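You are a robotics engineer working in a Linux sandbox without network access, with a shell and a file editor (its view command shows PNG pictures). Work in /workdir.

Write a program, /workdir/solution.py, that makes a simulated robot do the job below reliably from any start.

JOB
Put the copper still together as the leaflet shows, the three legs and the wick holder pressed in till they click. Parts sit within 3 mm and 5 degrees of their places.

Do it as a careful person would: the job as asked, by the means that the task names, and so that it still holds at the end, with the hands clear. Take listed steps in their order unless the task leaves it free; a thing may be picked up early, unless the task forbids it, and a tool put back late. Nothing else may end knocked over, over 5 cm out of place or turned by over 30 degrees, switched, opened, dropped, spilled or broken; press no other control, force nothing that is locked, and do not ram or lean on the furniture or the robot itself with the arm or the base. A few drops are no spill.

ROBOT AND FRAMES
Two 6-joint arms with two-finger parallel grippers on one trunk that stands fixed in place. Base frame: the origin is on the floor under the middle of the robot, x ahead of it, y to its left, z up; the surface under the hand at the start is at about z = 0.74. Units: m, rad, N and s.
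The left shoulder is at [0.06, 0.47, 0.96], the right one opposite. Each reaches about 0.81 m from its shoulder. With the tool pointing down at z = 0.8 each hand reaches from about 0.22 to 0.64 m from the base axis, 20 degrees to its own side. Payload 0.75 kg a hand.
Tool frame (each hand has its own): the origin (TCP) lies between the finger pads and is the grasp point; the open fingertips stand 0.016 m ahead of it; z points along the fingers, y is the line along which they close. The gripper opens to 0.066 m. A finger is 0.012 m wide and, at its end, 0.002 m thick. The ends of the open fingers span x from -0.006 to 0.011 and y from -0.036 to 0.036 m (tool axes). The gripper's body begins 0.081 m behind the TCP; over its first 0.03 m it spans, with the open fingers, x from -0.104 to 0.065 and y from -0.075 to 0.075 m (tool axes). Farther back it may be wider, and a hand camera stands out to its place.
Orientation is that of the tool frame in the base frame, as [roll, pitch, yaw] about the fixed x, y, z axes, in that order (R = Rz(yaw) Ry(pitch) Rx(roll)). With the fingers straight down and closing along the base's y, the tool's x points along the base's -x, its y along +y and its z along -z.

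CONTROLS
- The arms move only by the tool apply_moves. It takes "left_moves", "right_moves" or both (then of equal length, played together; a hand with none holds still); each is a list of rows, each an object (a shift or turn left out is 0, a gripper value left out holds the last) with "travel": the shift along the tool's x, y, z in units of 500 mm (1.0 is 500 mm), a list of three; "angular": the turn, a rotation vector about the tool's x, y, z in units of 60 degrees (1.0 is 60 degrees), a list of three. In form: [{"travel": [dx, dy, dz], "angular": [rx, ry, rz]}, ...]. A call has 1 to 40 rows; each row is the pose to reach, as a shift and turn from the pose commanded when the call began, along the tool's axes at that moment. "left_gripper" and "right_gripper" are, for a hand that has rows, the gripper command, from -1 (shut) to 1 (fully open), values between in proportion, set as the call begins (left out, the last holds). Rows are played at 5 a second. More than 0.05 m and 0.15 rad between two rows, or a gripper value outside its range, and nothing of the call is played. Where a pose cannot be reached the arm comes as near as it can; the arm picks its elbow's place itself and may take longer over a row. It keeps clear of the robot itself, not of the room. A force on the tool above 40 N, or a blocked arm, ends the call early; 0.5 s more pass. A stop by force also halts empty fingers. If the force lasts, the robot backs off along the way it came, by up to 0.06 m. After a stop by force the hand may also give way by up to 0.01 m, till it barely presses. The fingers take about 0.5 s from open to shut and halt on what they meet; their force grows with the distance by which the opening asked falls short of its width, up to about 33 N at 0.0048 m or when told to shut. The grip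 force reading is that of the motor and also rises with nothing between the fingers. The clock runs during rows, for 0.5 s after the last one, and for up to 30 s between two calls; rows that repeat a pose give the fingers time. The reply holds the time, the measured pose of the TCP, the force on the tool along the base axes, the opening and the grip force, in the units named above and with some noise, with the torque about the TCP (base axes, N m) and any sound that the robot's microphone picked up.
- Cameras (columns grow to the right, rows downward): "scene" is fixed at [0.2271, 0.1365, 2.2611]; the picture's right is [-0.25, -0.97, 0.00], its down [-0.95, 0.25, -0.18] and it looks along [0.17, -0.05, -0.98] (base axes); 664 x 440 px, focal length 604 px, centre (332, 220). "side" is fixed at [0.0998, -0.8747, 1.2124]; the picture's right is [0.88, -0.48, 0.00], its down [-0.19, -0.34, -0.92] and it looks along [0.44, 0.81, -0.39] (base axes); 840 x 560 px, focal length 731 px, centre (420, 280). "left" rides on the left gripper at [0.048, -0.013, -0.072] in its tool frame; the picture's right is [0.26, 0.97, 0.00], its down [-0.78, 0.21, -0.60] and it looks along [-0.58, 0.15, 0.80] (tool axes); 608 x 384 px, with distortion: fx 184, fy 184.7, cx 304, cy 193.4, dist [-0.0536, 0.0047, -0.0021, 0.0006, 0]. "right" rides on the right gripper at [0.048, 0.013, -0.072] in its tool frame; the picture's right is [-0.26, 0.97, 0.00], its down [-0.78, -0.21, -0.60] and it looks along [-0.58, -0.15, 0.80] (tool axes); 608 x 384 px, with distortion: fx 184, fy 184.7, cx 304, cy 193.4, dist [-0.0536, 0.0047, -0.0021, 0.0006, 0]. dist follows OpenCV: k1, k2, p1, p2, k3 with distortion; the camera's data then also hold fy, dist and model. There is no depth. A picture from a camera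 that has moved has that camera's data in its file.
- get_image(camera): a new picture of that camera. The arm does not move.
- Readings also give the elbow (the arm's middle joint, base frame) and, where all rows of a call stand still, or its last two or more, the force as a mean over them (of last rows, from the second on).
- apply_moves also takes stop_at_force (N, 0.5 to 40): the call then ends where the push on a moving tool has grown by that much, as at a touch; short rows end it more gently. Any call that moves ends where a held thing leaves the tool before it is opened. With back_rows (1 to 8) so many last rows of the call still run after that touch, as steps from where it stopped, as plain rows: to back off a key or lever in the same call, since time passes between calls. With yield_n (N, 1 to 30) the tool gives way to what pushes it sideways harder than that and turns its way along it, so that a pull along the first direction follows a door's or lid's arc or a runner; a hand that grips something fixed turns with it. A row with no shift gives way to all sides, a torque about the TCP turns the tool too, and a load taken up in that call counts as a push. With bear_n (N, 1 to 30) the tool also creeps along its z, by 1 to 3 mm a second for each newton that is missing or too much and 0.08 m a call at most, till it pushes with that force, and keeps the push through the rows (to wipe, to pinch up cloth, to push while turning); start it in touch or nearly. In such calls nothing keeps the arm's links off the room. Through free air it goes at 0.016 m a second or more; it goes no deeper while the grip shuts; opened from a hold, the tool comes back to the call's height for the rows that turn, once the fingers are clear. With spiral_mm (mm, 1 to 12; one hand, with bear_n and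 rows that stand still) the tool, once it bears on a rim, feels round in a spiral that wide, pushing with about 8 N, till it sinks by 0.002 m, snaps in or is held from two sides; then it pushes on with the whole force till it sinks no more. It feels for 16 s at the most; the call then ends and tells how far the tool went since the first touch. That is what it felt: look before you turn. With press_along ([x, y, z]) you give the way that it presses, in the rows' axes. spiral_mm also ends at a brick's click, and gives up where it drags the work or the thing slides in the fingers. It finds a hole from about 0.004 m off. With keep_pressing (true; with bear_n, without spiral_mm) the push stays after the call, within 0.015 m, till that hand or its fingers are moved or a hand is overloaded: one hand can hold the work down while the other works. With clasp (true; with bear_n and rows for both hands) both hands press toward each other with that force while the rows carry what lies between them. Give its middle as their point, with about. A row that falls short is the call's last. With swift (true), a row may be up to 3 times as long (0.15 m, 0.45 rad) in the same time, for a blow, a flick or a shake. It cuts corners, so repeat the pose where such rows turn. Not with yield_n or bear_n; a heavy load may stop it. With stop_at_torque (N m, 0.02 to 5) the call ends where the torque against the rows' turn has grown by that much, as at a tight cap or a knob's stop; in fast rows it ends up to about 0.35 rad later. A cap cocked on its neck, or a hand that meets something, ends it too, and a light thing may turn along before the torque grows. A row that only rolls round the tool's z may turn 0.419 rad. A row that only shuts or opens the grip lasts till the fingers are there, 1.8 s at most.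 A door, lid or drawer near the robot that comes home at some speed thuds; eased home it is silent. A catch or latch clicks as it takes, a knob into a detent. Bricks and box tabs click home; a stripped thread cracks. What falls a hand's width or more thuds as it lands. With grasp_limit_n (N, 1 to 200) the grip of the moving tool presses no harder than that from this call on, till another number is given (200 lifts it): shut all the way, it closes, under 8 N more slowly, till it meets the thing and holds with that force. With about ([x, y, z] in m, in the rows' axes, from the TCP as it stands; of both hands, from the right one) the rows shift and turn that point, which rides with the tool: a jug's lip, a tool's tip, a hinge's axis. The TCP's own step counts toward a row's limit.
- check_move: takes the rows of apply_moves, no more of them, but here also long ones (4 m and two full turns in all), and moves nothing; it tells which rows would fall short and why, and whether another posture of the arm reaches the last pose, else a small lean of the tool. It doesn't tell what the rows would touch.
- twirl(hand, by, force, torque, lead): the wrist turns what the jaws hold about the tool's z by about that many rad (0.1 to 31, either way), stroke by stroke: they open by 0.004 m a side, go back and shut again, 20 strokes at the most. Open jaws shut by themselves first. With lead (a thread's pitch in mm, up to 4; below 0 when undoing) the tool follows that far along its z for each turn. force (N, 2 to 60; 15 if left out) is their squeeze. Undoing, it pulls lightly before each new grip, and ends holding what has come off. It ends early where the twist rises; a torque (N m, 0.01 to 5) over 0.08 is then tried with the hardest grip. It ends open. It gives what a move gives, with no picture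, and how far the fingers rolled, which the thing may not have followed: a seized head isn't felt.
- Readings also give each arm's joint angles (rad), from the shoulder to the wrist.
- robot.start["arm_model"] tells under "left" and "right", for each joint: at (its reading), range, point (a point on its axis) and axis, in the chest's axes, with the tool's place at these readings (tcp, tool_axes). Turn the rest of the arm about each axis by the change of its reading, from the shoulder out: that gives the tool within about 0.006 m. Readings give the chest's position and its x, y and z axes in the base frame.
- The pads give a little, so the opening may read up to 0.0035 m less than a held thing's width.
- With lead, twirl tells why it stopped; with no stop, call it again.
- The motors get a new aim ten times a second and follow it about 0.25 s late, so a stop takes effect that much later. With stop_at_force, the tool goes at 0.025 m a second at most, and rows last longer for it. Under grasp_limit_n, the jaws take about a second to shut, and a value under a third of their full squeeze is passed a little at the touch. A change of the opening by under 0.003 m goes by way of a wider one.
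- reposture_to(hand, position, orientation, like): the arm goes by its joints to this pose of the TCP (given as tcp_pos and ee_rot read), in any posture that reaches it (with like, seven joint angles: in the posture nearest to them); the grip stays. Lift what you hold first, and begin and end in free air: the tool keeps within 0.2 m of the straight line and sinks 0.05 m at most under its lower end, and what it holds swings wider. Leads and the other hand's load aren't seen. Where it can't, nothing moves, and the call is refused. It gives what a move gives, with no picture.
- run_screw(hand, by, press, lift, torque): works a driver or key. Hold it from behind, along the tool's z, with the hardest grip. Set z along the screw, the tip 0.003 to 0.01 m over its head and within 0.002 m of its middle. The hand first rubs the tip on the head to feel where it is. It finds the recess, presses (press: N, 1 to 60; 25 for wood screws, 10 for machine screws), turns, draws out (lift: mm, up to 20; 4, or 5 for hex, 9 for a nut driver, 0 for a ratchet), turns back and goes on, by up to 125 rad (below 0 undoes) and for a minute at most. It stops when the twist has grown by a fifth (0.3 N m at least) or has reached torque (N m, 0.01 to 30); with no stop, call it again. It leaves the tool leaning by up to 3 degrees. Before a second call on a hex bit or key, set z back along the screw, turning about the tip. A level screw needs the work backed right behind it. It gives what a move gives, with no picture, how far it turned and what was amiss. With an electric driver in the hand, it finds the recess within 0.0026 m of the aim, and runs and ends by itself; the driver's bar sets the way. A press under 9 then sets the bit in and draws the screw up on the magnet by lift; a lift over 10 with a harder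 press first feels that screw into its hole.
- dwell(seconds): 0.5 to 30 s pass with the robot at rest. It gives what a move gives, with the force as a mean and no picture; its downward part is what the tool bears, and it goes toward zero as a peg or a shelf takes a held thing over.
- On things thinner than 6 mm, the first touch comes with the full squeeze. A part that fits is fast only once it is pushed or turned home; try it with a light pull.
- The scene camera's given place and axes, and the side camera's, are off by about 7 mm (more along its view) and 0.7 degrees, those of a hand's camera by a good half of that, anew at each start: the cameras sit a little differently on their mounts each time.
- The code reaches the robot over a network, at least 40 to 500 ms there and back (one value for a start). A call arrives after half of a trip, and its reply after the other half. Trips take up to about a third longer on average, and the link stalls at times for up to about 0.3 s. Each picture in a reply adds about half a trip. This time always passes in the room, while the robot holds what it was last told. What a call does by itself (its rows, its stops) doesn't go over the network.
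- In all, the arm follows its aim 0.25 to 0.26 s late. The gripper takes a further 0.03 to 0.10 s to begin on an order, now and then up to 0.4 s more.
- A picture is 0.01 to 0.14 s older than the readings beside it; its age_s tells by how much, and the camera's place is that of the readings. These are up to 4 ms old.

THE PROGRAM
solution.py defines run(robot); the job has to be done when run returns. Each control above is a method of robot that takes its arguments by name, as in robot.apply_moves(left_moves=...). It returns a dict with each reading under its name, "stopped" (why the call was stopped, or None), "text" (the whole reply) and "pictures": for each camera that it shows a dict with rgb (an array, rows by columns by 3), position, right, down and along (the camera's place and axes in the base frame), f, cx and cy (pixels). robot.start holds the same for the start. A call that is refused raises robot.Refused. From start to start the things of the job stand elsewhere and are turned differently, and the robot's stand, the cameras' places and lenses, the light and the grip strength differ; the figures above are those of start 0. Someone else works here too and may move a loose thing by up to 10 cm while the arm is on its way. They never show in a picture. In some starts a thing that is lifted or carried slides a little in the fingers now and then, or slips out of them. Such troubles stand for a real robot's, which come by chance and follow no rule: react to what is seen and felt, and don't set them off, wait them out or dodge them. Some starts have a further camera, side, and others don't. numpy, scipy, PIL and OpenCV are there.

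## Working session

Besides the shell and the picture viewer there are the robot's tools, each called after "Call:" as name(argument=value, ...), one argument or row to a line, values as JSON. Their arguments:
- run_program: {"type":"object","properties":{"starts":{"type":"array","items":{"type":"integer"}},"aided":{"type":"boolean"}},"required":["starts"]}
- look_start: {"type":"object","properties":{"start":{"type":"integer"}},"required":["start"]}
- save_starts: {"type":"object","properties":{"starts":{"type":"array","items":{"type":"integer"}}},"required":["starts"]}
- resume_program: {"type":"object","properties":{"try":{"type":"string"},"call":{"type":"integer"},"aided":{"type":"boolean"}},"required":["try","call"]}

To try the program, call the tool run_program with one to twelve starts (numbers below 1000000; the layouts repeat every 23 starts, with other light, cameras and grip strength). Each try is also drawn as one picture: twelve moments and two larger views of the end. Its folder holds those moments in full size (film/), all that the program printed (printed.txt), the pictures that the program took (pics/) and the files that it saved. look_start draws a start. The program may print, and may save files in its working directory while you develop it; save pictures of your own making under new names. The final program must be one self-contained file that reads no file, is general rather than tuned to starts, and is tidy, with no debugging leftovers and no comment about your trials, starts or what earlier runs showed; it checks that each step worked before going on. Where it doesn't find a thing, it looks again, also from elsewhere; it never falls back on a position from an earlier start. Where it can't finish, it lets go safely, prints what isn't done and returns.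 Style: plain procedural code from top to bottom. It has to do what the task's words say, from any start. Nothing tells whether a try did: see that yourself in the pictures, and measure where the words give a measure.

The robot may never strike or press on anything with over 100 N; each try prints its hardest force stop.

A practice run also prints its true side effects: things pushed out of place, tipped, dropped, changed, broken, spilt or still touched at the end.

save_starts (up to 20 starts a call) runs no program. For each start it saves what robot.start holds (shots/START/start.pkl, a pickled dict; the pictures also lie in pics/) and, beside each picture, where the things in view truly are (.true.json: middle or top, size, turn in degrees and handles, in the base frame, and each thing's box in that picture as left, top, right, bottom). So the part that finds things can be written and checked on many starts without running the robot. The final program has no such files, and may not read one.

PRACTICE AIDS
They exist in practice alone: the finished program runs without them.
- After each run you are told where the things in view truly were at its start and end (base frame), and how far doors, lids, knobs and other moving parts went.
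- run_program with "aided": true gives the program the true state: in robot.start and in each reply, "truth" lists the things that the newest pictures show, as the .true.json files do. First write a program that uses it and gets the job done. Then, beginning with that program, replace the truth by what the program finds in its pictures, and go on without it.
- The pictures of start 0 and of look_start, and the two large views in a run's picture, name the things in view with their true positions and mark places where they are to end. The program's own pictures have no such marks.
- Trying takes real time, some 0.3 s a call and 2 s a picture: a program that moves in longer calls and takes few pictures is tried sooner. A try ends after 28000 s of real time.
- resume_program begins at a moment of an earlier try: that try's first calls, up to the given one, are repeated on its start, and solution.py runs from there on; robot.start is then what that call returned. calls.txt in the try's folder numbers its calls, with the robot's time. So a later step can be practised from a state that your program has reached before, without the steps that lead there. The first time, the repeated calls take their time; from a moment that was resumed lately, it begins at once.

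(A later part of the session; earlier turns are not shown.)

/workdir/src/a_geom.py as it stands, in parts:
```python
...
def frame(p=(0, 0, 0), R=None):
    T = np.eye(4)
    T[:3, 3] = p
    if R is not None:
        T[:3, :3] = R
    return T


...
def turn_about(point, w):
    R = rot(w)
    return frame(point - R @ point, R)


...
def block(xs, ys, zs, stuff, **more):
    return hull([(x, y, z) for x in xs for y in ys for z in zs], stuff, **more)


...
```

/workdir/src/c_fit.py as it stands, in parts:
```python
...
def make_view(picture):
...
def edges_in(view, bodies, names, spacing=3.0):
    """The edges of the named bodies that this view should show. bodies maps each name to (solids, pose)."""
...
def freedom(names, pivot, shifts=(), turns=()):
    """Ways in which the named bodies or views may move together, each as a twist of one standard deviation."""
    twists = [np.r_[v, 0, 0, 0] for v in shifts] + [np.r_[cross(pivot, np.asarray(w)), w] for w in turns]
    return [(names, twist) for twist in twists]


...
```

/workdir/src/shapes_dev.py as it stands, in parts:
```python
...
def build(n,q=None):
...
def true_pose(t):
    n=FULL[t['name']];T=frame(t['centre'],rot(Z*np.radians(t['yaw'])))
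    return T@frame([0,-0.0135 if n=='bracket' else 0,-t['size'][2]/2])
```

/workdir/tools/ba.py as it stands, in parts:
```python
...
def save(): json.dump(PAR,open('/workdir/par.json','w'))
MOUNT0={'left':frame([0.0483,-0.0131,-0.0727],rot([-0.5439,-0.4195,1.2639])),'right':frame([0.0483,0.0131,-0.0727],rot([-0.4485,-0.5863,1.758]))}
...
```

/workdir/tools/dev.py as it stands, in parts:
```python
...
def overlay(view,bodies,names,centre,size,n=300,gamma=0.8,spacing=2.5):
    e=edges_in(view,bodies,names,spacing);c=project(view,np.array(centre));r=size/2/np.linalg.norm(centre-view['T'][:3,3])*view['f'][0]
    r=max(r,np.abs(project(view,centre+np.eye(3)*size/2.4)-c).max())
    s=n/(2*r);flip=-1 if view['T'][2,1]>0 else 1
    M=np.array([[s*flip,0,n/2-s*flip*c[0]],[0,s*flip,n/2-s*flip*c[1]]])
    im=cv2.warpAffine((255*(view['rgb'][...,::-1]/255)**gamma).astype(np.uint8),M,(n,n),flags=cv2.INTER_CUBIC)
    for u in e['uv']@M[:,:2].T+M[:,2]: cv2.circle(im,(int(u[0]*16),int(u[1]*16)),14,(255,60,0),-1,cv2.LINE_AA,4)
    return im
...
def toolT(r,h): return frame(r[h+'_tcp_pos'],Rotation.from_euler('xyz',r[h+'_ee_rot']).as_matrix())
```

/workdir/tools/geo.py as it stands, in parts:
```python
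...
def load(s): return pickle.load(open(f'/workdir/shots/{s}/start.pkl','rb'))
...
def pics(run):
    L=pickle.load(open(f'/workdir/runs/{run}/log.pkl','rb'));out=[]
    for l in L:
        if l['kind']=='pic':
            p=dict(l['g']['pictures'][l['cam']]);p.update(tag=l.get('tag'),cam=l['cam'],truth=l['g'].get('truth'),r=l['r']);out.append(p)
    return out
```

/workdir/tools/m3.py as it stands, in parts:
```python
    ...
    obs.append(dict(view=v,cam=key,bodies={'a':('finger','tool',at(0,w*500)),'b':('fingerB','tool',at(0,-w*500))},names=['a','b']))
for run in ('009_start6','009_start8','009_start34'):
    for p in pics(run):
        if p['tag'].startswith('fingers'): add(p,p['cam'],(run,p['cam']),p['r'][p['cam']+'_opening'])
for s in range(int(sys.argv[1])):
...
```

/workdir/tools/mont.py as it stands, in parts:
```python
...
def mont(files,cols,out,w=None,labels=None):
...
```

```bash
cd /workdir; export OPENBLAS_NUM_THREADS=1; cat > tools/t0.py <<'E'
from ba import *
ims=[]
for run,k in (('009_start8',0),('009_start6',5),('009_start34',0),('009_start34',6)):
    p=[p for p in pics(run) if p['tag'].startswith('fingers')][k];h=p['cam'];w=p['r'][h+'_opening']
    v=dict(make_view(p),T=MOUNT0[h]);B={'a':(build('finger'),at(0,w*500)),'b':(build('fingerB'),at(0,-w*500))};best=None
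    for d in np.r_[np.zeros((1,3)),np.eye(3)*0.004,-np.eye(3)*0.004]:
        T=frame(d)@MOUNT0[h];r=fit({'c':dict(v,T=T)},B,['a','b'],freedom(['c'],T[:3,3],np.eye(3)*0.003,np.eye(3)*0.005),(14,8,5,3,3))
        if best is None or r['score']>best['score']: best=r
    v=best['views']['c'];print(best['match'],w)
    im=cv2.resize((255*(v['rgb'][...,::-1]/255)**0.55).astype(np.uint8)[110:340,130:480],None,fx=2.2,fy=2.2,interpolation=cv2.INTER_CUBIC)
    for u in (edges_in(v,B,['a','b'],4)['uv']-[130,110]+0.5)*2.2-0.5: cv2.circle(im,(int(u[0]*16),int(u[1]*16)),18,(0,0,255),-1,cv2.LINE_AA,4)
    ims.append(im)
mont(ims,2,'v/a.png',770)
E
python3 tools/t0.py
```

```text
{'a': (215, 0.6287242923710793), 'b': (250, 0.8502529104045187)} 0.0657
{'a': (255, 0.6557167197097694), 'b': (222, 0.8488531472225536)} 0.0659
{'a': (248, 0.5555051423441947), 'b': (284, 0.7783662317052605)} 0.0658
{'a': (266, 0.596754176766926), 'b': (240, 0.8128962400555838)} 0.0429
```

View /workdir/v/a.png

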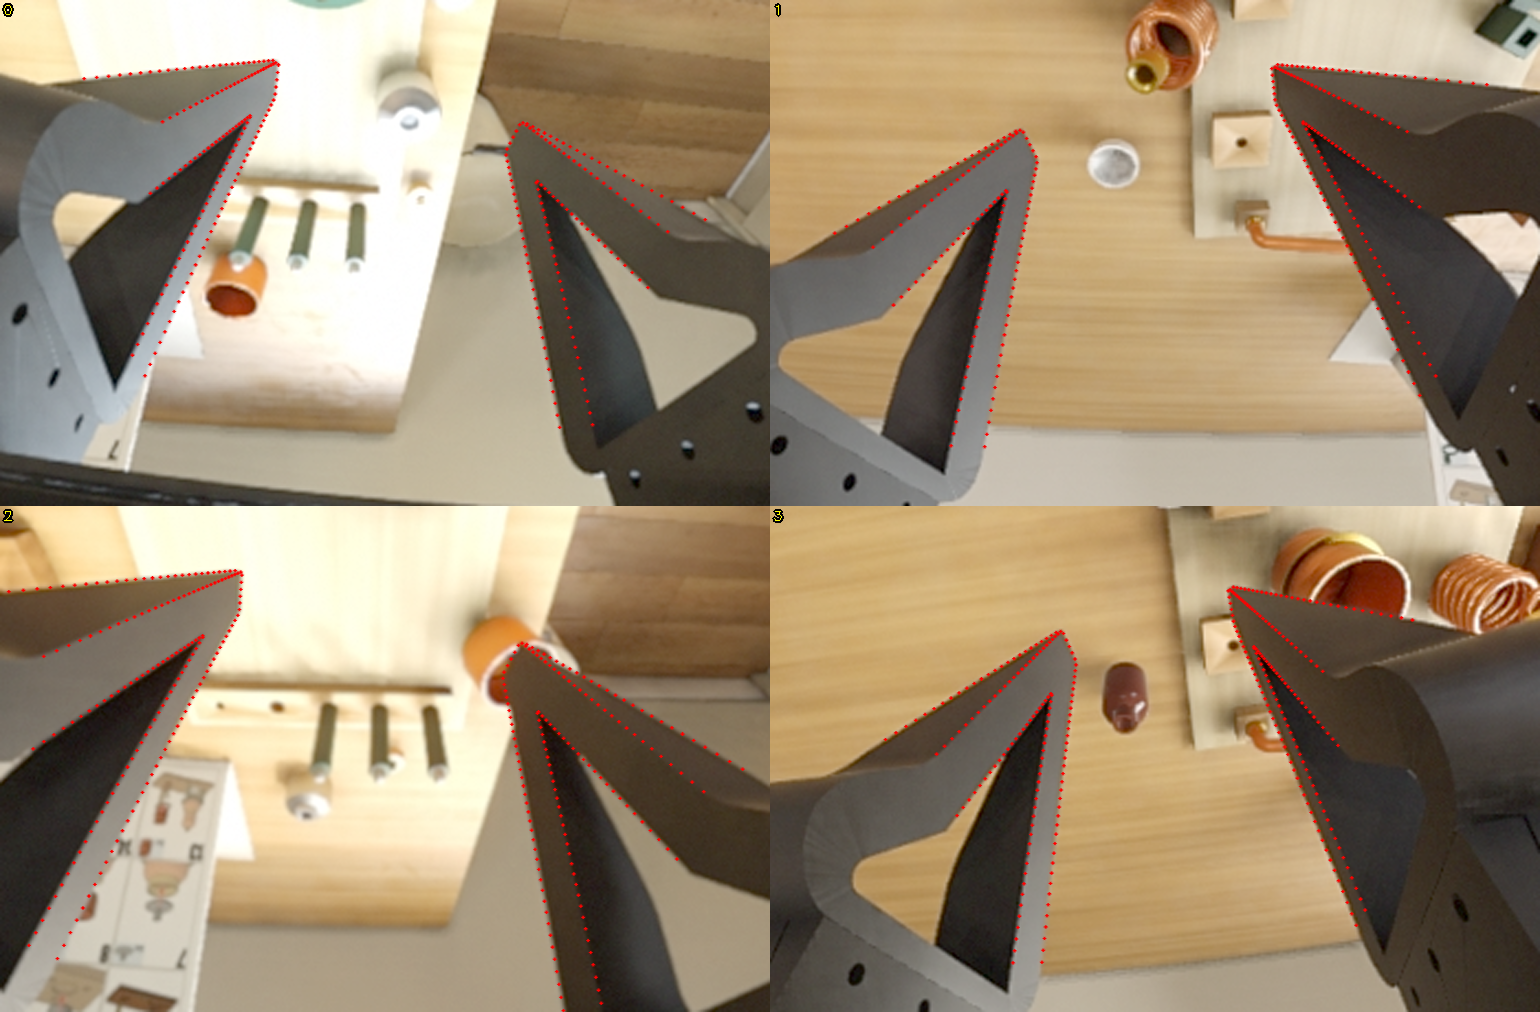

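```bash
cd /workdir; export OPENBLAS_NUM_THREADS=1
python3 - <<'E'
import json
d=json.load(open('par.json'));d['leg']['gap']=42;json.dump(d,open('par.json','w'))
E
cat > tools/m1.py <<'E'
from ba import *
BAR=[block((-25,30),(-60,60),(-110,-66),FINGER,drawn=False)]
def calib(p):
    h=p['cam'];w=p['r'][h+'_opening'];v=make_view(p);B={'a':(build('finger'),at(0,w*500)),'b':(build('fingerB'),at(0,-w*500))};best=None
    for d in np.r_[np.zeros((1,3)),np.eye(3)*0.004,-np.eye(3)*0.004]:
        T=frame(d)@MOUNT0[h];r=fit({'c':dict(v,T=T)},B,['a','b'],freedom(['c'],T[:3,3],np.eye(3)*0.003,np.eye(3)*0.005),(14,8,5,3))
        if best is None or r['score']>best['score']: best=r
    return best['views']['c']['T']
def specs(tr):
    S={n:(n,n,EYE) for n,t in tr.items() if t['tilt']==0}
    if 'leg' in S:
        for i in (1,2): S[f'leg{i}']=('leg',f'leg{i}',EYE)
    S['ltray']=('ltray','ltray',EYE);S['rtray']=('rtray','rtray',EYE)
    P={n:true_pose(t) for n,t in tr.items()}
    for i in (1,2): P[f'leg{i}']=P['leg']@at(42*i)
    for a,b in (('ltray','ring'),('rtray','pipe')): P[a]=P[b].copy();P[a][2,3]=TABLE
    return S,P
if __name__=='__main__':
  for run in sys.argv[1:]:
    out=[];PP=pics(run);tr={};M={}
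    for p in PP[::-1]: tr.update({FULL[t['name']]:t for t in p['truth'] if t['name'] in FULL})
    for h in ('left','right'):
        c=[calib(p) for p in [p for p in PP if p['cam']==h and p['r'][h+'_opening']>0.06][:5]];M[h]=sorted(c,key=lambda T:T[2,3])[2];print(run,h,np.array([T[:3,3] for T in c]).std(0)*1e3)
    for k,p in enumerate(PP):
        tr.update({FULL[t['name']]:t for t in p['truth'] if t['name'] in FULL});h=p['cam']
        if h not in M or p['tag']=='other' or p['tag'].startswith('fingers'): continue
        S,P=specs(tr);v=make_view(p);tool=toolT(p['r'],h);v['T']=tool@M[h];w=p['r'][h+'_opening']
        B={n:(build(s),P[n]) for n,(s,_,_) in S.items()};names=list(B)
        o=v['T'][:3,3];best=None;rng=np.random.default_rng(0);t0=time.time()
        B.update(a=(build('finger'),tool@at(0,w*500)),b=(build('fingerB'),tool@at(0,-w*500)),bar=(BAR,tool));mv=['c','a','b','bar']
        fr=freedom(mv,o,np.eye(3)*0.007,np.eye(3)*0.04)
        for i in range(7):
            D=turn_about(o,rng.normal(size=3)*0.035*(i>0))
            r=fit({'c':dict(v,T=D@v['T'])},{n:(s,D@T if n in mv else T) for n,(s,T) in B.items()},names,fr,(16,10,5,3))
            if best is None or r['score']>best['score']: best=r
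            if i>1 and sum(a*b for a,b in best['match'].values())>0.45*sum(a for a,b in best['match'].values()): break
        out.append(dict(run=run,k=k,T=best['views']['c']['T'],score=best['score'],match=best['match'],tr=dict(tr),M=M[h],h=h,r=p['r']))
    print(run,np.array([sum(a*b for a,b in o['match'].values())/sum(a for a,b in o['match'].values()) for o in out]))
    pickle.dump(out,open(f'cams_{run}.pkl','wb'))
E
(python3 tools/m1.py 006_start24 009_start6 009_start34 > /tmp/a.txt 2>&1 & python3 tools/m1.py 006_start2 009_start8 008_start27 > /tmp/b.txt 2>&1; wait); cat /tmp/a.txt /tmp/b.txt
```

```text
006_start24 left [0.03 0.06 0.05]
006_start24 right [0.03 0.04 0.06]
006_start24 [0.47 0.56 0.69 0.5  0.46 0.51 0.54 0.52 0.51 0.48 0.51 0.57 0.53 0.48 0.53 0.49 0.55 0.5  0.73 0.38 0.45 0.52 0.53 0.37 0.45 0.61 0.54 0.51 0.48 0.48 0.47 0.53 0.44
 0.47 0.45 0.53 0.48 0.52 0.52 0.58 0.51 0.49 0.5  0.45 0.43 0.49 0.42 0.42 0.49 0.45 0.42 0.42 0.47]
009_start6 left [0.05 0.03 0.12]
009_start6 right [0.13 0.05 0.31]
009_start6 [0.52 0.56 0.53 0.52 0.47 0.48 0.58 0.46 0.51 0.49 0.58 0.52 0.5  0.47 0.47 0.73 0.47 0.47 0.67 0.46 0.48 0.5  0.45 0.5  0.46 0.52 0.57 0.57 0.52 0.47 0.62 0.61 0.56
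 0.48 0.59 0.5  0.55 0.56 0.56 0.57 0.25 0.56 0.21 0.57 0.53 0.53 0.59 0.57 0.66 0.65 0.62 0.57]
009_start34 left [0.16 0.08 0.24]
009_start34 right [0.02 0.03 0.09]
Traceback (most recent call last):
  File "/workdir/tools/m1.py", line 38, in <module>
    print(run,np.array([sum(a*b for a,b in o['match'].values())/sum(a for a,b in o['match'].values()) for o in out]))
                        ~~~~~~~~~~~~~~~~~~~~~~~~~~~~~~~~~~~~~~~^~~~~~~~~~~~~~~~~~~~~~~~~~~~~~~~~~~~~~
ZeroDivisionError: float division by zero
006_start2 left [0.03 0.03 0.09]
006_start2 right [0.01 0.07 0.04]
006_start2 [0.52 0.54 0.48 0.46 0.53 0.51 0.5  0.45 0.48 0.52 0.49 0.57 0.48 0.5  0.57 0.49 0.54 0.48 0.48 0.45 0.48 0.49 0.51 0.45 0.44 0.47 0.43 0.49 0.44 0.45 0.39 0.48 0.5
 0.47 0.48 0.43 0.41 0.57 0.48 0.49 0.55 0.45 0.44 0.5  0.41 0.45 0.5  0.49 0.44 0.44 0.49 0.47 0.45 0.51]
009_start8 left [0.08 0.13 0.23]
009_start8 right [0.1  0.06 0.24]
Traceback (most recent call last):
  File "/workdir/tools/m1.py", line 38, in <module>
    print(run,np.array([sum(a*b for a,b in o['match'].values())/sum(a for a,b in o['match'].values()) for o in out]))
                        ~~~~~~~~~~~~~~~~~~~~~~~~~~~~~~~~~~~~~~~^~~~~~~~~~~~~~~~~~~~~~~~~~~~~~~~~~~~~~
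ZeroDivisionError: float division by zero
```

```bash
cd /workdir; export OPENBLAS_NUM_THREADS=1; sed -i "s|/sum(a for a,b in o\['match'\].values()) for o in out|/(1+sum(a for a,b in o['match'].values())) for o in out|" tools/m1.py
(python3 tools/m1.py 009_start34 > /tmp/a.txt 2>&1 & python3 tools/m1.py 009_start8 008_start27 > /tmp/b.txt 2>&1; wait); cat /tmp/a.txt /tmp/b.txt | cut -c1-170
cat > tools/m4.py <<'E'
from m1 import *
import m1
def setup(runs,lo=0.36):
    obs=[];poses={}
    for run in runs:
        C=pickle.load(open(f'cams_{run}.pkl','rb'));PP=pics(run)
        for a in C:
            n=sum(x for x,y in a['match'].values())
            if n<100 or sum(x*y for x,y in a['match'].values())/n<lo: continue
            S,P=specs(a['tr']);B={};p=PP[a['k']]
            for k,(s,_,_) in S.items():
                key=(run,k,tuple(a['tr'][k]['centre']) if k in a['tr'] else 0)
                if key not in poses:
                    poses[key]=var(P[k],0.0003,0.0005);poses[key]['sig'][5]=0.008
                    if k in('leg1','leg2'): poses[key]['sig'][:2]=0.002
                    if k in('leg','leg1','leg2','pipe','ring'): poses[key]['sig'][3:5]=0.005
                    if 'tray' in k: poses[key]['sig'][:3]=[0.0003,0.0003,0.0001];poses[key]['sig'][5]=0.004
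                    if k=='base': poses[key]['sig'][2]=0.0001
                B[k]=(s,key,EYE)
            names=list(B);c=(run,'cam',a['k']);poses[c]=var(a['T'],0.01,0.05);w=a['r'][a['h']+'_opening'];I=inv(a['M'])
            B.update(a=('finger',c,I@at(0,w*500)),b=('fingerB',c,I@at(0,-w*500)))
            obs.append(dict(view=make_view(p),cam=c,bodies=B,names=names,a=a,tag=p['tag']))
    return obs,poses
if __name__=='__main__':
    import os
    obs,poses=setup(sys.argv[1].split(','))
    if os.path.exists('poses.pkl'):
        for k,T in pickle.load(open('poses.pkl','rb')).items():
            if k in poses: poses[k]['T']=T
    ba(obs,poses,[n for n in PAR if n!='finger'] if sys.argv[3]=='all' else sys.argv[3].split(','),eval(sys.argv[2]),psig=1.0,near=0.3,fixed=[('leg','gap')]);save()
    old=pickle.load(open('poses.pkl','rb')) if os.path.exists('poses.pkl') else {}
    pickle.dump({**old,**{k:v['T'] for k,v in poses.items()}},open('poses.pkl','wb'))
E
cp par.json par0.json
```

```text
009_start34 left [0.16 0.08 0.24]
009_start34 right [0.02 0.03 0.09]
009_start34 [0.49 0.48 0.41 0.5  0.49 0.36 0.5  0.38 0.46 0.44 0.51 0.47 0.48 0.49 0.47 0.45 0.46 0.54 0.46 0.49 0.5  0.46 0.45 0.46 0.46 0.51 0.55 0.57 0.55 0.57 0.55 0.
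 0.55 0.54 0.58 0.52 0.56 0.54 0.55 0.57 0.54 0.55 0.   0.52 0.57 0.54 0.53 0.48 0.52 0.49 0.53]
009_start8 left [0.08 0.13 0.23]
009_start8 right [0.1  0.06 0.24]
009_start8 [0.43 0.49 0.47 0.4  0.47 0.48 0.48 0.45 0.48 0.4  0.45 0.45 0.42 0.49 0.52 0.53 0.44 0.53 0.48 0.5  0.53 0.47 0.5  0.48 0.42 0.47 0.47 0.46 0.52 0.47 0.62 0.5
 0.54 0.44 0.46 0.54 0.64 0.5  0.51 0.49 0.   0.84 0.47 0.52 0.47 0.52 0.51 0.49 0.47 0.47 0.5 ]
008_start27 left [0.01 0.02 0.02]
Traceback (most recent call last):
  File "/workdir/tools/m1.py", line 23, in <module>
    c=[calib(p) for p in [p for p in PP if p['cam']==h and p['r'][h+'_opening']>0.06][:5]];M[h]=sorted(c,key=lambda T:T[2,3])[2];print(run,h,np.array([T[:3,3] for T in c]
                                                                                                ~~~~~~~~~~~~~~~~~~~~~~~~~~~~~^^^
IndexError: list index out of range
```

```bash
cd /workdir; export OPENBLAS_NUM_THREADS=1; time python3 tools/m4.py 006_start24,006_start2 "(5,4,3,3)" all
```

```text
5 {'base': 0.61, 'pot': 0.55, 'column': 0.6, 'onion': 0.59, 'bracket': 0.67, 'coil': 0.42, 'pipe': 0.54, 'thermo': 0.49, 'leg': 0.58, 'ltray': 0.6, 'rtray': 0.57, 'bottle': 0.51, 'funnel': 0.63, 'cooler': 0.61, 'burner': 0.46, 'ring': 0.73, 'grid': 0.58, 'wick': 0.43}
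4 {'base': 0.63, 'pot': 0.59, 'column': 0.61, 'onion': 0.62, 'bracket': 0.68, 'coil': 0.44, 'pipe': 0.57, 'thermo': 0.54, 'leg': 0.6, 'ltray': 0.65, 'rtray': 0.6, 'bottle': 0.52, 'funnel': 0.64, 'cooler': 0.63, 'burner': 0.47, 'ring': 0.74, 'grid': 0.59, 'wick': 0.44}
3 {'base': 0.64, 'pot': 0.6, 'column': 0.62, 'onion': 0.61, 'bracket': 0.68, 'coil': 0.45, 'pipe': 0.58, 'thermo': 0.55, 'leg': 0.61, 'ltray': 0.66, 'rtray': 0.61, 'bottle': 0.53, 'funnel': 0.64, 'cooler': 0.62, 'burner': 0.47, 'ring': 0.74, 'grid': 0.6, 'wick': 0.45}
3 {'base': 0.64, 'pot': 0.61, 'column': 0.62, 'onion': 0.62, 'bracket': 0.68, 'coil': 0.45, 'pipe': 0.59, 'thermo': 0.55, 'leg': 0.61, 'ltray': 0.67, 'rtray': 0.61, 'bottle': 0.54, 'funnel': 0.64, 'cooler': 0.62, 'burner': 0.47, 'ring': 0.74, 'grid': 0.6, 'wick': 0.44}
burner sh=26.4 nr=11.0 nz=32.2(0.2) hr=6.4 hi=6.6(0.3) hz=37.4(1.0)
wick pr=6.2(0.2) z1=8.3(0.2) z2=17.0(0.2) tr=3.9 z3=20.1(0.2) wr=3.4 R=11.8
thermo sr=2.4(0.2) z1=13.9(0.2)
grid t=1.8 sr=3.3 z1=14.9(0.2) kr=7.0
column sr=26.0 z1=9.5 ir=26.8 R=28.5
pot fr=30.4 fz=4.0 r1=39.1 r2=41.5 r3=41.7 r4=40.7 r5=37.2 r6=29.5(0.3) cz=54.2 cr=28.4 ir=25.7
onion sr=25.3 z1=10.4(0.2) r0=28.8(0.2) r1=30.5 r2=30.9 r3=29.0 r4=23.6 r5=13.0(0.3) nz=42.2 nr=9.5 hr=6.7(0.3) hi=5.1
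funnel sr=4.3 z1=13.5(0.4) z2=27.2 ir=16.8 cr=8.1(0.4)
cooler sr=3.4(0.6) z0=9.7 R=28.8 b0=44.0 b1=47.4 ir=27.5 br=25.4(0.5)
coil R=24.9 ir=19.4 top=53.9 cr=9.3 cz=72.2 hr=7.0(0.5) hi=5.1 z0=0.4(0.2)
bottle sh=36.0(0.6) r1=17.0 z1=42.1 nz=48.7(0.2) nr=8.7 hr=6.1
leg pr=5.5(1.0) z1=12.2 z2=78.0 tr=4.0 gap=42.0
ring R=54.0 ir=33.0 hR=44.1 hr=4.5 a0=90.0(0.3) ox=-0.6(0.2) oy=-0.3(0.2)
bracket ir=29.7 t=7.5 w=10.9 hw=5.1 nw=7.0(1.0)
base h=22.4 bx=-65.6 by=-3.7 br=24.4 hR=44.0 hr=6.0 a0=90.0 cx=79.9 cy=-4.6 cr=18.5 px=80.0 py=47.9 pw=7.9 pz=141.3 tw=4.9 lx0=-18.0(0.3) lx1=51.6(0.2) ly0=-59.2 ly1=-44.7
pipe ax=-72.5(0.2) bx=72.8(0.2) z1=32.3(0.2) z2=69.2 tr=7.3 hr=4.5 r=5.7 x1=-29.0(0.6) h0=47.7(0.2) h1=50.6 x2=68.1(0.4) h2=35.0(0.2) h3=30.1(0.3) ez=10.1(0.2) pr=4.2(1.0) pz=21.0(1.0) cr=8.2 ct=4.6(0.2) er=6.2
ltray x0=-68.1 x1=181.5 y0=-69.6 y1=250.1 rx0=-51.1 rx1=165.3 ry0=198.4 ry1=232.1 rz=21.8 h1=94.9 h1r=6.6 h2=142.8(0.2) h2r=3.4 ra=25.0 rw=2.8 rl=54.8
rtray x0=-125.2 x1=123.8 y0=-289.9 y1=29.4 w=13.8 za=47.5 zb=21.6 cx=87.4 cy=-80.0 cw=21.9 cz=19.7 fx=79.4 fy=-190.1 fw=17.8 fz=23.9
real	1m51.748s
user	1m23.027s
sys	0m26.752s
```

```bash
cd /workdir; export OPENBLAS_NUM_THREADS=1; cat > tools/m2.py <<'E'
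from m4 import *
obs,poses=setup(['006_start24','006_start2'],0)
for k,T in pickle.load(open('poses.pkl','rb')).items():
    if k in poses: poses[k]['T']=T
ims=[];lab=[];N=int(sys.argv[2]);S=int(sys.argv[3])
for n in sys.argv[1].split(','):
    c=[o for o in obs if FULL[o['tag']]==n and n in o['bodies']]
    for i in np.unique(np.linspace(0,len(c)-1,N).round().astype(int)):
        o=c[i];v=dict(o['view'],T=poses[o['cam']]['T']);B={k:(build(s),poses[x]['T']@L) for k,(s,x,L) in o['bodies'].items()}
        t=o['a']['tr'][n];size=max(t['size'])*1.2+0.008;ce=np.array(t['centre'])
        if n=='base': ce=ce-[0,0,0.04];size=0.2
        ims.append(overlay(v,B,[n],ce,size,S));lab.append(f"{o['a']['run'][9:]}/{o['a']['k']} {n}")
mont(ims,N if len(sys.argv)<5 else int(sys.argv[4]),'v/a.png',S,lab)
E
python3 tools/m2.py burner,wick,thermo,grid 6 300
```

```text
(no output)
```

View /workdir/v/a.png

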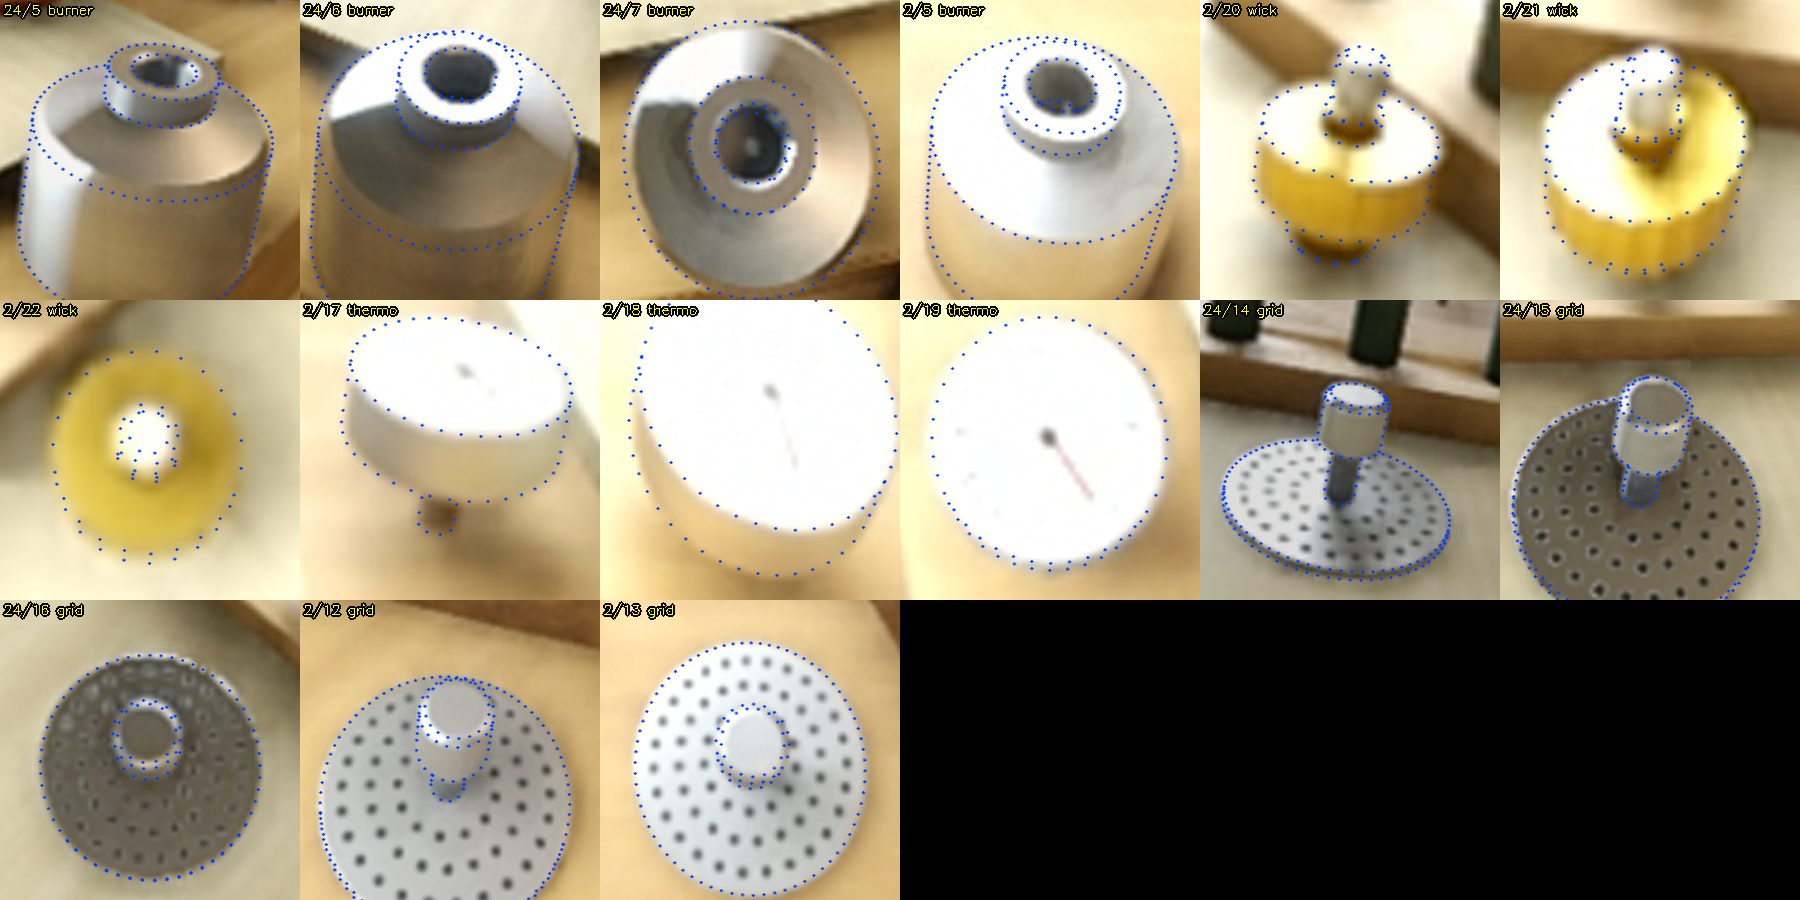

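```bash
cd /workdir; export OPENBLAS_NUM_THREADS=1; python3 tools/m2.py pot,column,onion,cooler,coil,bottle,funnel,bracket 3 300 6
```

```text
(no output)
```

View /workdir/v/a.png

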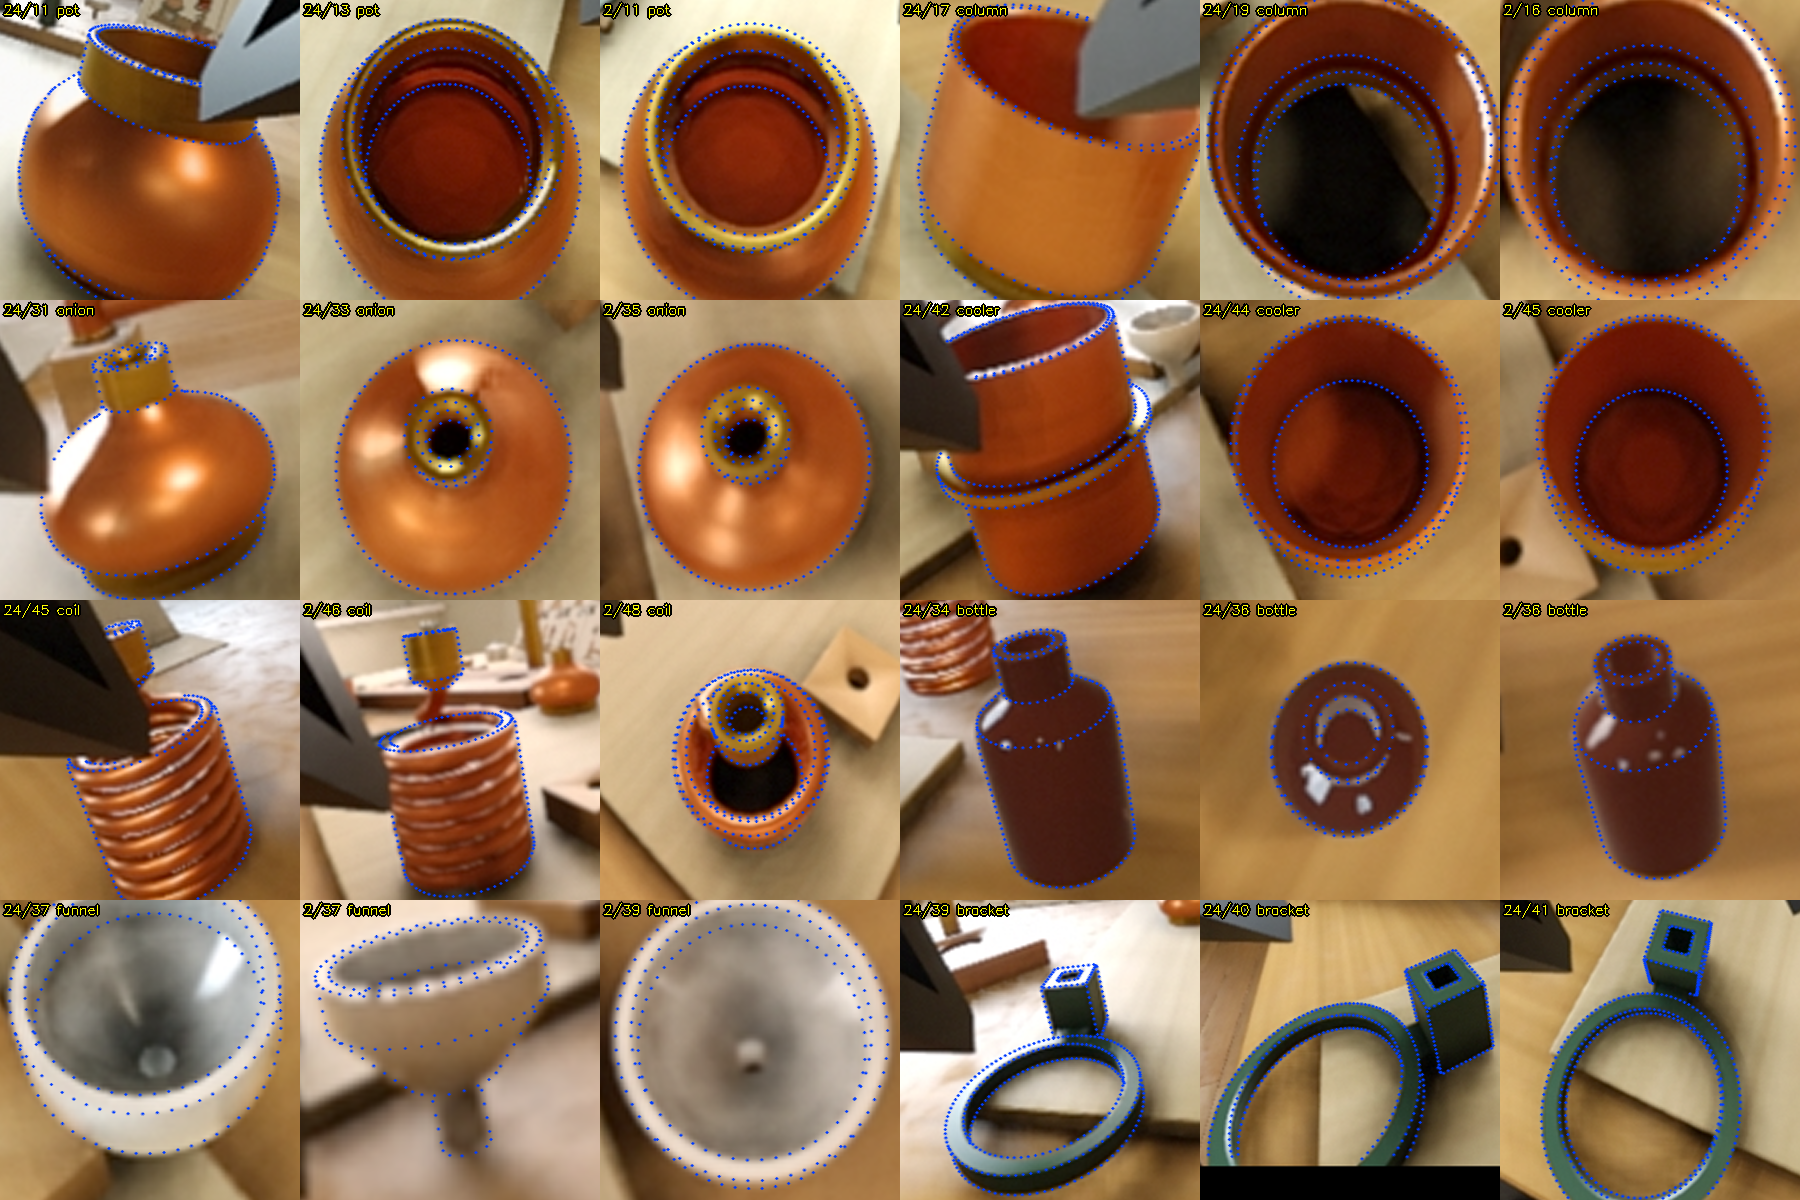

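```bash
cd /workdir; export OPENBLAS_NUM_THREADS=1; python3 tools/m2.py base,pipe,leg 4 440 4
```

```text
(no output)
```

View /workdir/v/a.png

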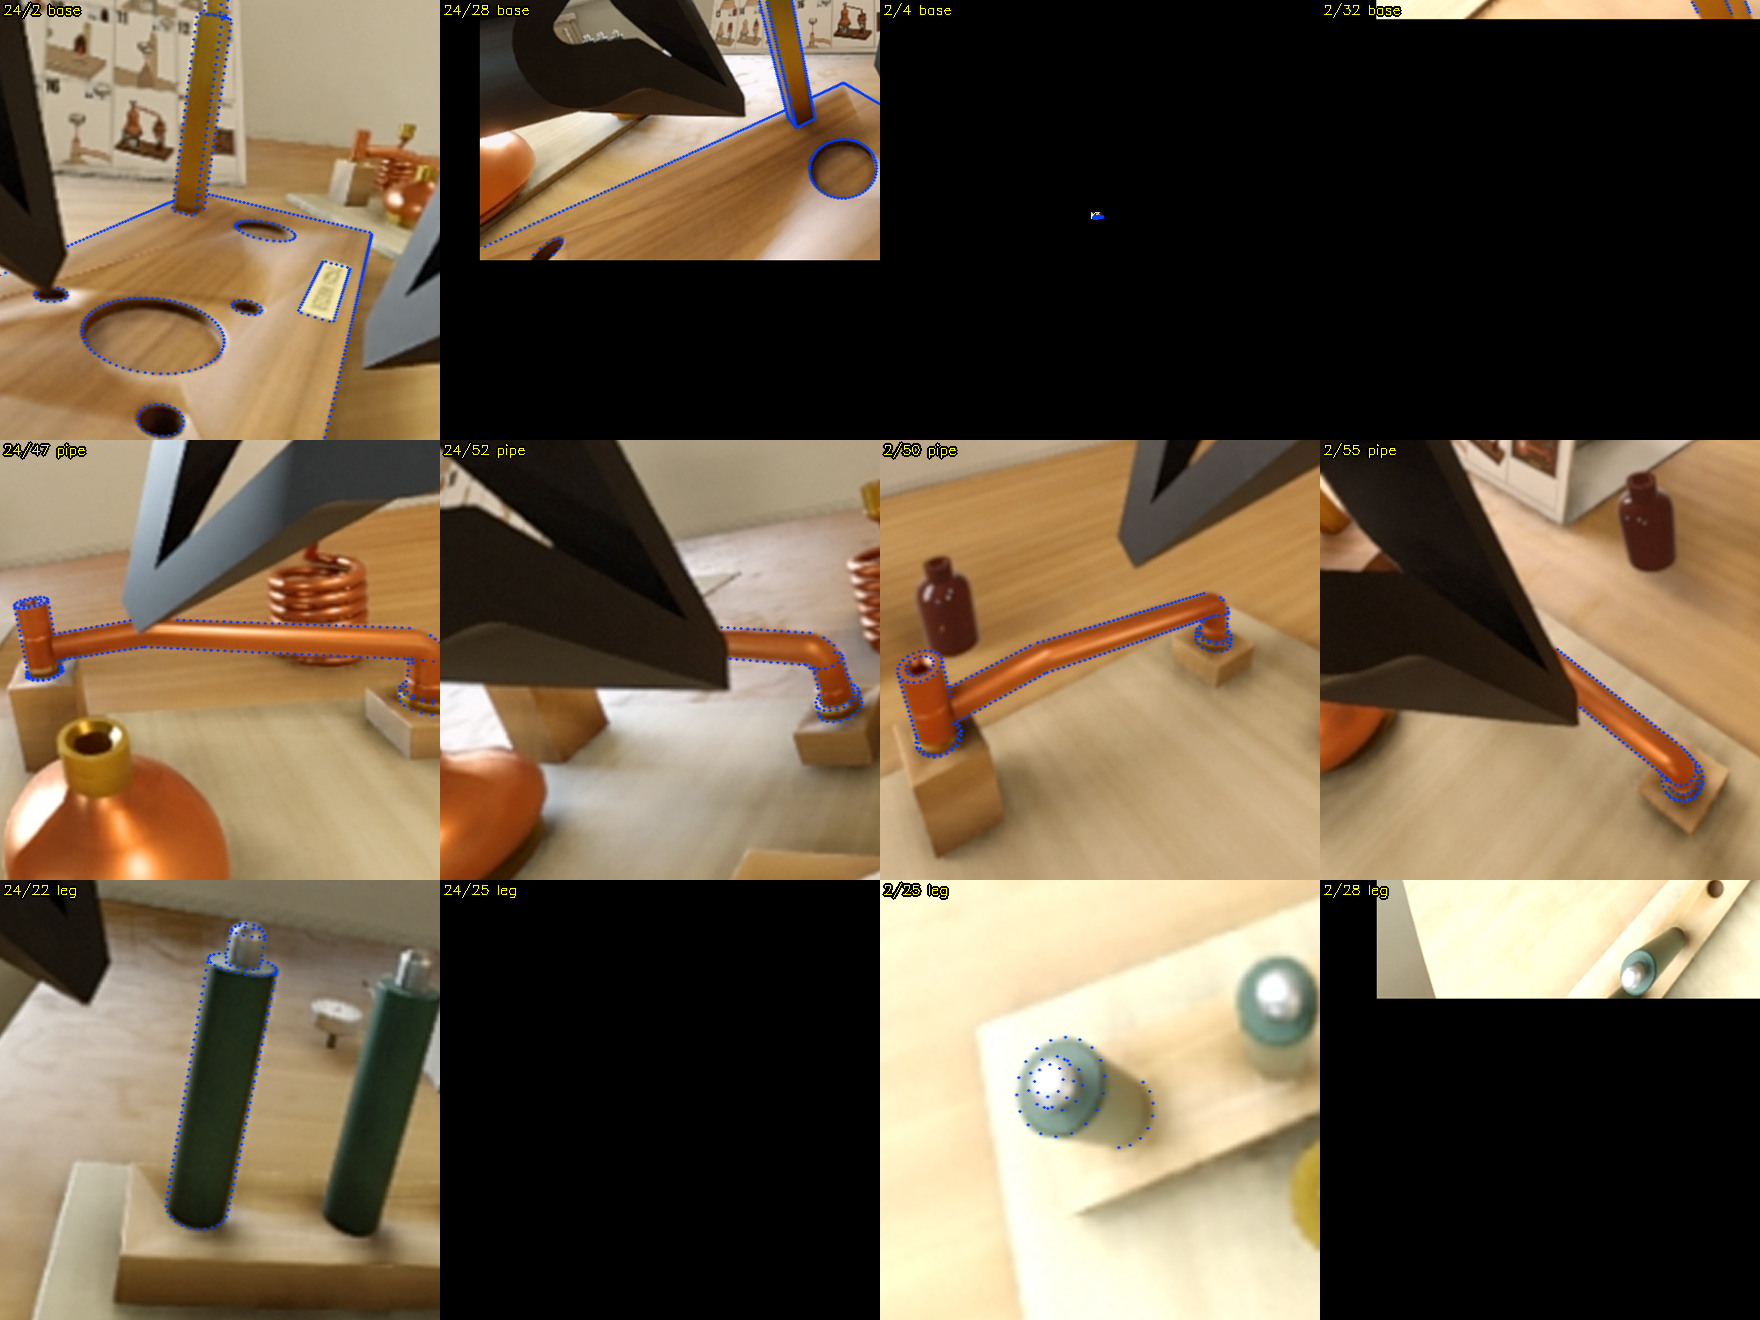

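```bash
cd /workdir; export OPENBLAS_NUM_THREADS=1; sed -i "s|    for h in ('left','right'):\n        c=|XX|; s|for h in ('left','right'):$|for h in {p['cam'] for p in PP}\&{'left','right'}:|" tools/m1.py; (python3 tools/m1.py 008_start27 | cut -c1-170; python3 tools/m4.py 008_start27 "(4,3)" ltray | head -2 | cut -c1-150 ) & sleep 100; wait; time python3 tools/m4.py 006_start24,006_start2,009_start6,009_start8,009_start34 "(4,3,3)" all | tail -19
```

```text
008_start27 left [0.01 0.02 0.02]
008_start27 [0.63 0.62 0.63 0.63 0.64 0.63 0.64 0.64 0.61 0.63 0.65 0.65 0.61 0.63 0.64 0.63 0.59 0.63 0.64 0.63 0.63 0.63 0.64 0.63 0.62 0.62 0.64 0.63 0.62 0.63]
4 {'base': 0.73, 'burner': 0.45, 'onion': 0.67, 'funnel': 0.48, 'ltray': 0.53, 'rtray': 0.57, 'cooler': 0.35}
3 {'base': 0.73, 'burner': 0.47, 'onion': 0.7, 'funnel': 0.47, 'ltray': 0.56, 'rtray': 0.6, 'cooler': 0.34}
3 {'base': 0.65, 'pot': 0.58, 'column': 0.57, 'onion': 0.61, 'bracket': 0.7, 'coil': 0.5, 'pipe': 0.59, 'thermo': 0.53, 'leg': 0.56, 'ltray': 0.67, 'rtray': 0.63, 'bottle': 0.54, 'funnel': 0.6, 'cooler': 0.61, 'burner': 0.43, 'ring': 0.74, 'grid': 0.56, 'wick': 0.39}
burner sh=26.1 nr=11.0 nz=32.2(0.2) hr=6.1 hi=7.5(0.2) hz=36.5(0.3)
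wick pr=6.4(0.2) z1=8.2(0.2) z2=16.9 tr=4.0 z3=20.0(0.2) wr=3.4 R=11.8
thermo sr=2.5(0.2) z1=13.9
grid t=1.7 sr=3.3 z1=14.8(0.2) kr=6.9
column sr=26.0 z1=9.5 ir=26.7 R=28.4
pot fr=30.9 fz=4.3 r1=39.1 r2=41.5 r3=41.6 r4=40.5 r5=37.0 r6=29.3(0.4) cz=54.0 cr=28.4 ir=26.0
onion sr=25.4 z1=10.5(0.2) r0=29.0 r1=30.5 r2=30.9 r3=28.9 r4=23.6 r5=12.9(0.3) nz=42.1 nr=9.5 hr=7.3 hi=5.1
funnel sr=4.3 z1=13.9(0.4) z2=27.2 ir=16.7 cr=8.4(0.4)
cooler sr=3.0(0.6) z0=9.8 R=28.7 b0=44.3 b1=47.5 ir=27.7 br=25.1(0.5)
coil R=25.0 ir=18.9 top=52.2 cr=9.5 cz=72.1 hr=7.2 hi=5.2 z0=0.4
bottle sh=33.3(0.8) r1=17.3 z1=41.5 nz=48.8(0.2) nr=8.8 hr=6.0
leg pr=5.5(1.0) z1=12.3 z2=78.0 tr=3.9 gap=42.0
ring R=54.0 ir=33.0 hR=44.1 hr=4.5 a0=90.1(0.2) ox=-0.4 oy=-0.4
bracket ir=29.8 t=7.6 w=10.9 hw=5.2 nw=7.0(1.0)
base h=22.4 bx=-65.4 by=-3.7 br=24.5 hR=44.0 hr=5.9 a0=90.0 cx=79.9 cy=-4.4 cr=18.6 px=80.1 py=47.9 pw=7.9 pz=141.3 tw=4.9 lx0=-18.1(0.2) lx1=51.8 ly0=-59.2 ly1=-44.7
pipe ax=-72.1 bx=73.0 z1=32.2(0.2) z2=69.7 tr=7.3 hr=4.1 r=5.7 x1=-26.7(0.5) h0=48.2(0.2) h1=50.8 x2=68.4(0.4) h2=34.7(0.2) h3=29.7(0.2) ez=9.7(0.2) pr=4.2(1.0) pz=21.0(1.0) cr=8.1 ct=4.9(0.2) er=6.2
ltray x0=-68.5 x1=180.9 y0=-69.6 y1=250.1 rx0=-51.4 rx1=164.6 ry0=198.4 ry1=231.8 rz=21.7 h1=94.4 h1r=6.4 h2=142.2 h2r=3.4 ra=25.0 rw=2.8 rl=54.9
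rtray x0=-125.3 x1=123.8 y0=-289.8 y1=29.5 w=13.8 za=49.2 zb=21.6 cx=87.4 cy=-80.0 cw=21.9 cz=19.7 fx=79.4 fy=-190.1 fw=17.9 fz=23.9Exception ignored on flushing sys.stdout:
BrokenPipeError: [Errno 32] Broken pipe

real	3m11.311s
user	2m8.618s
sys	0m55.828s
```

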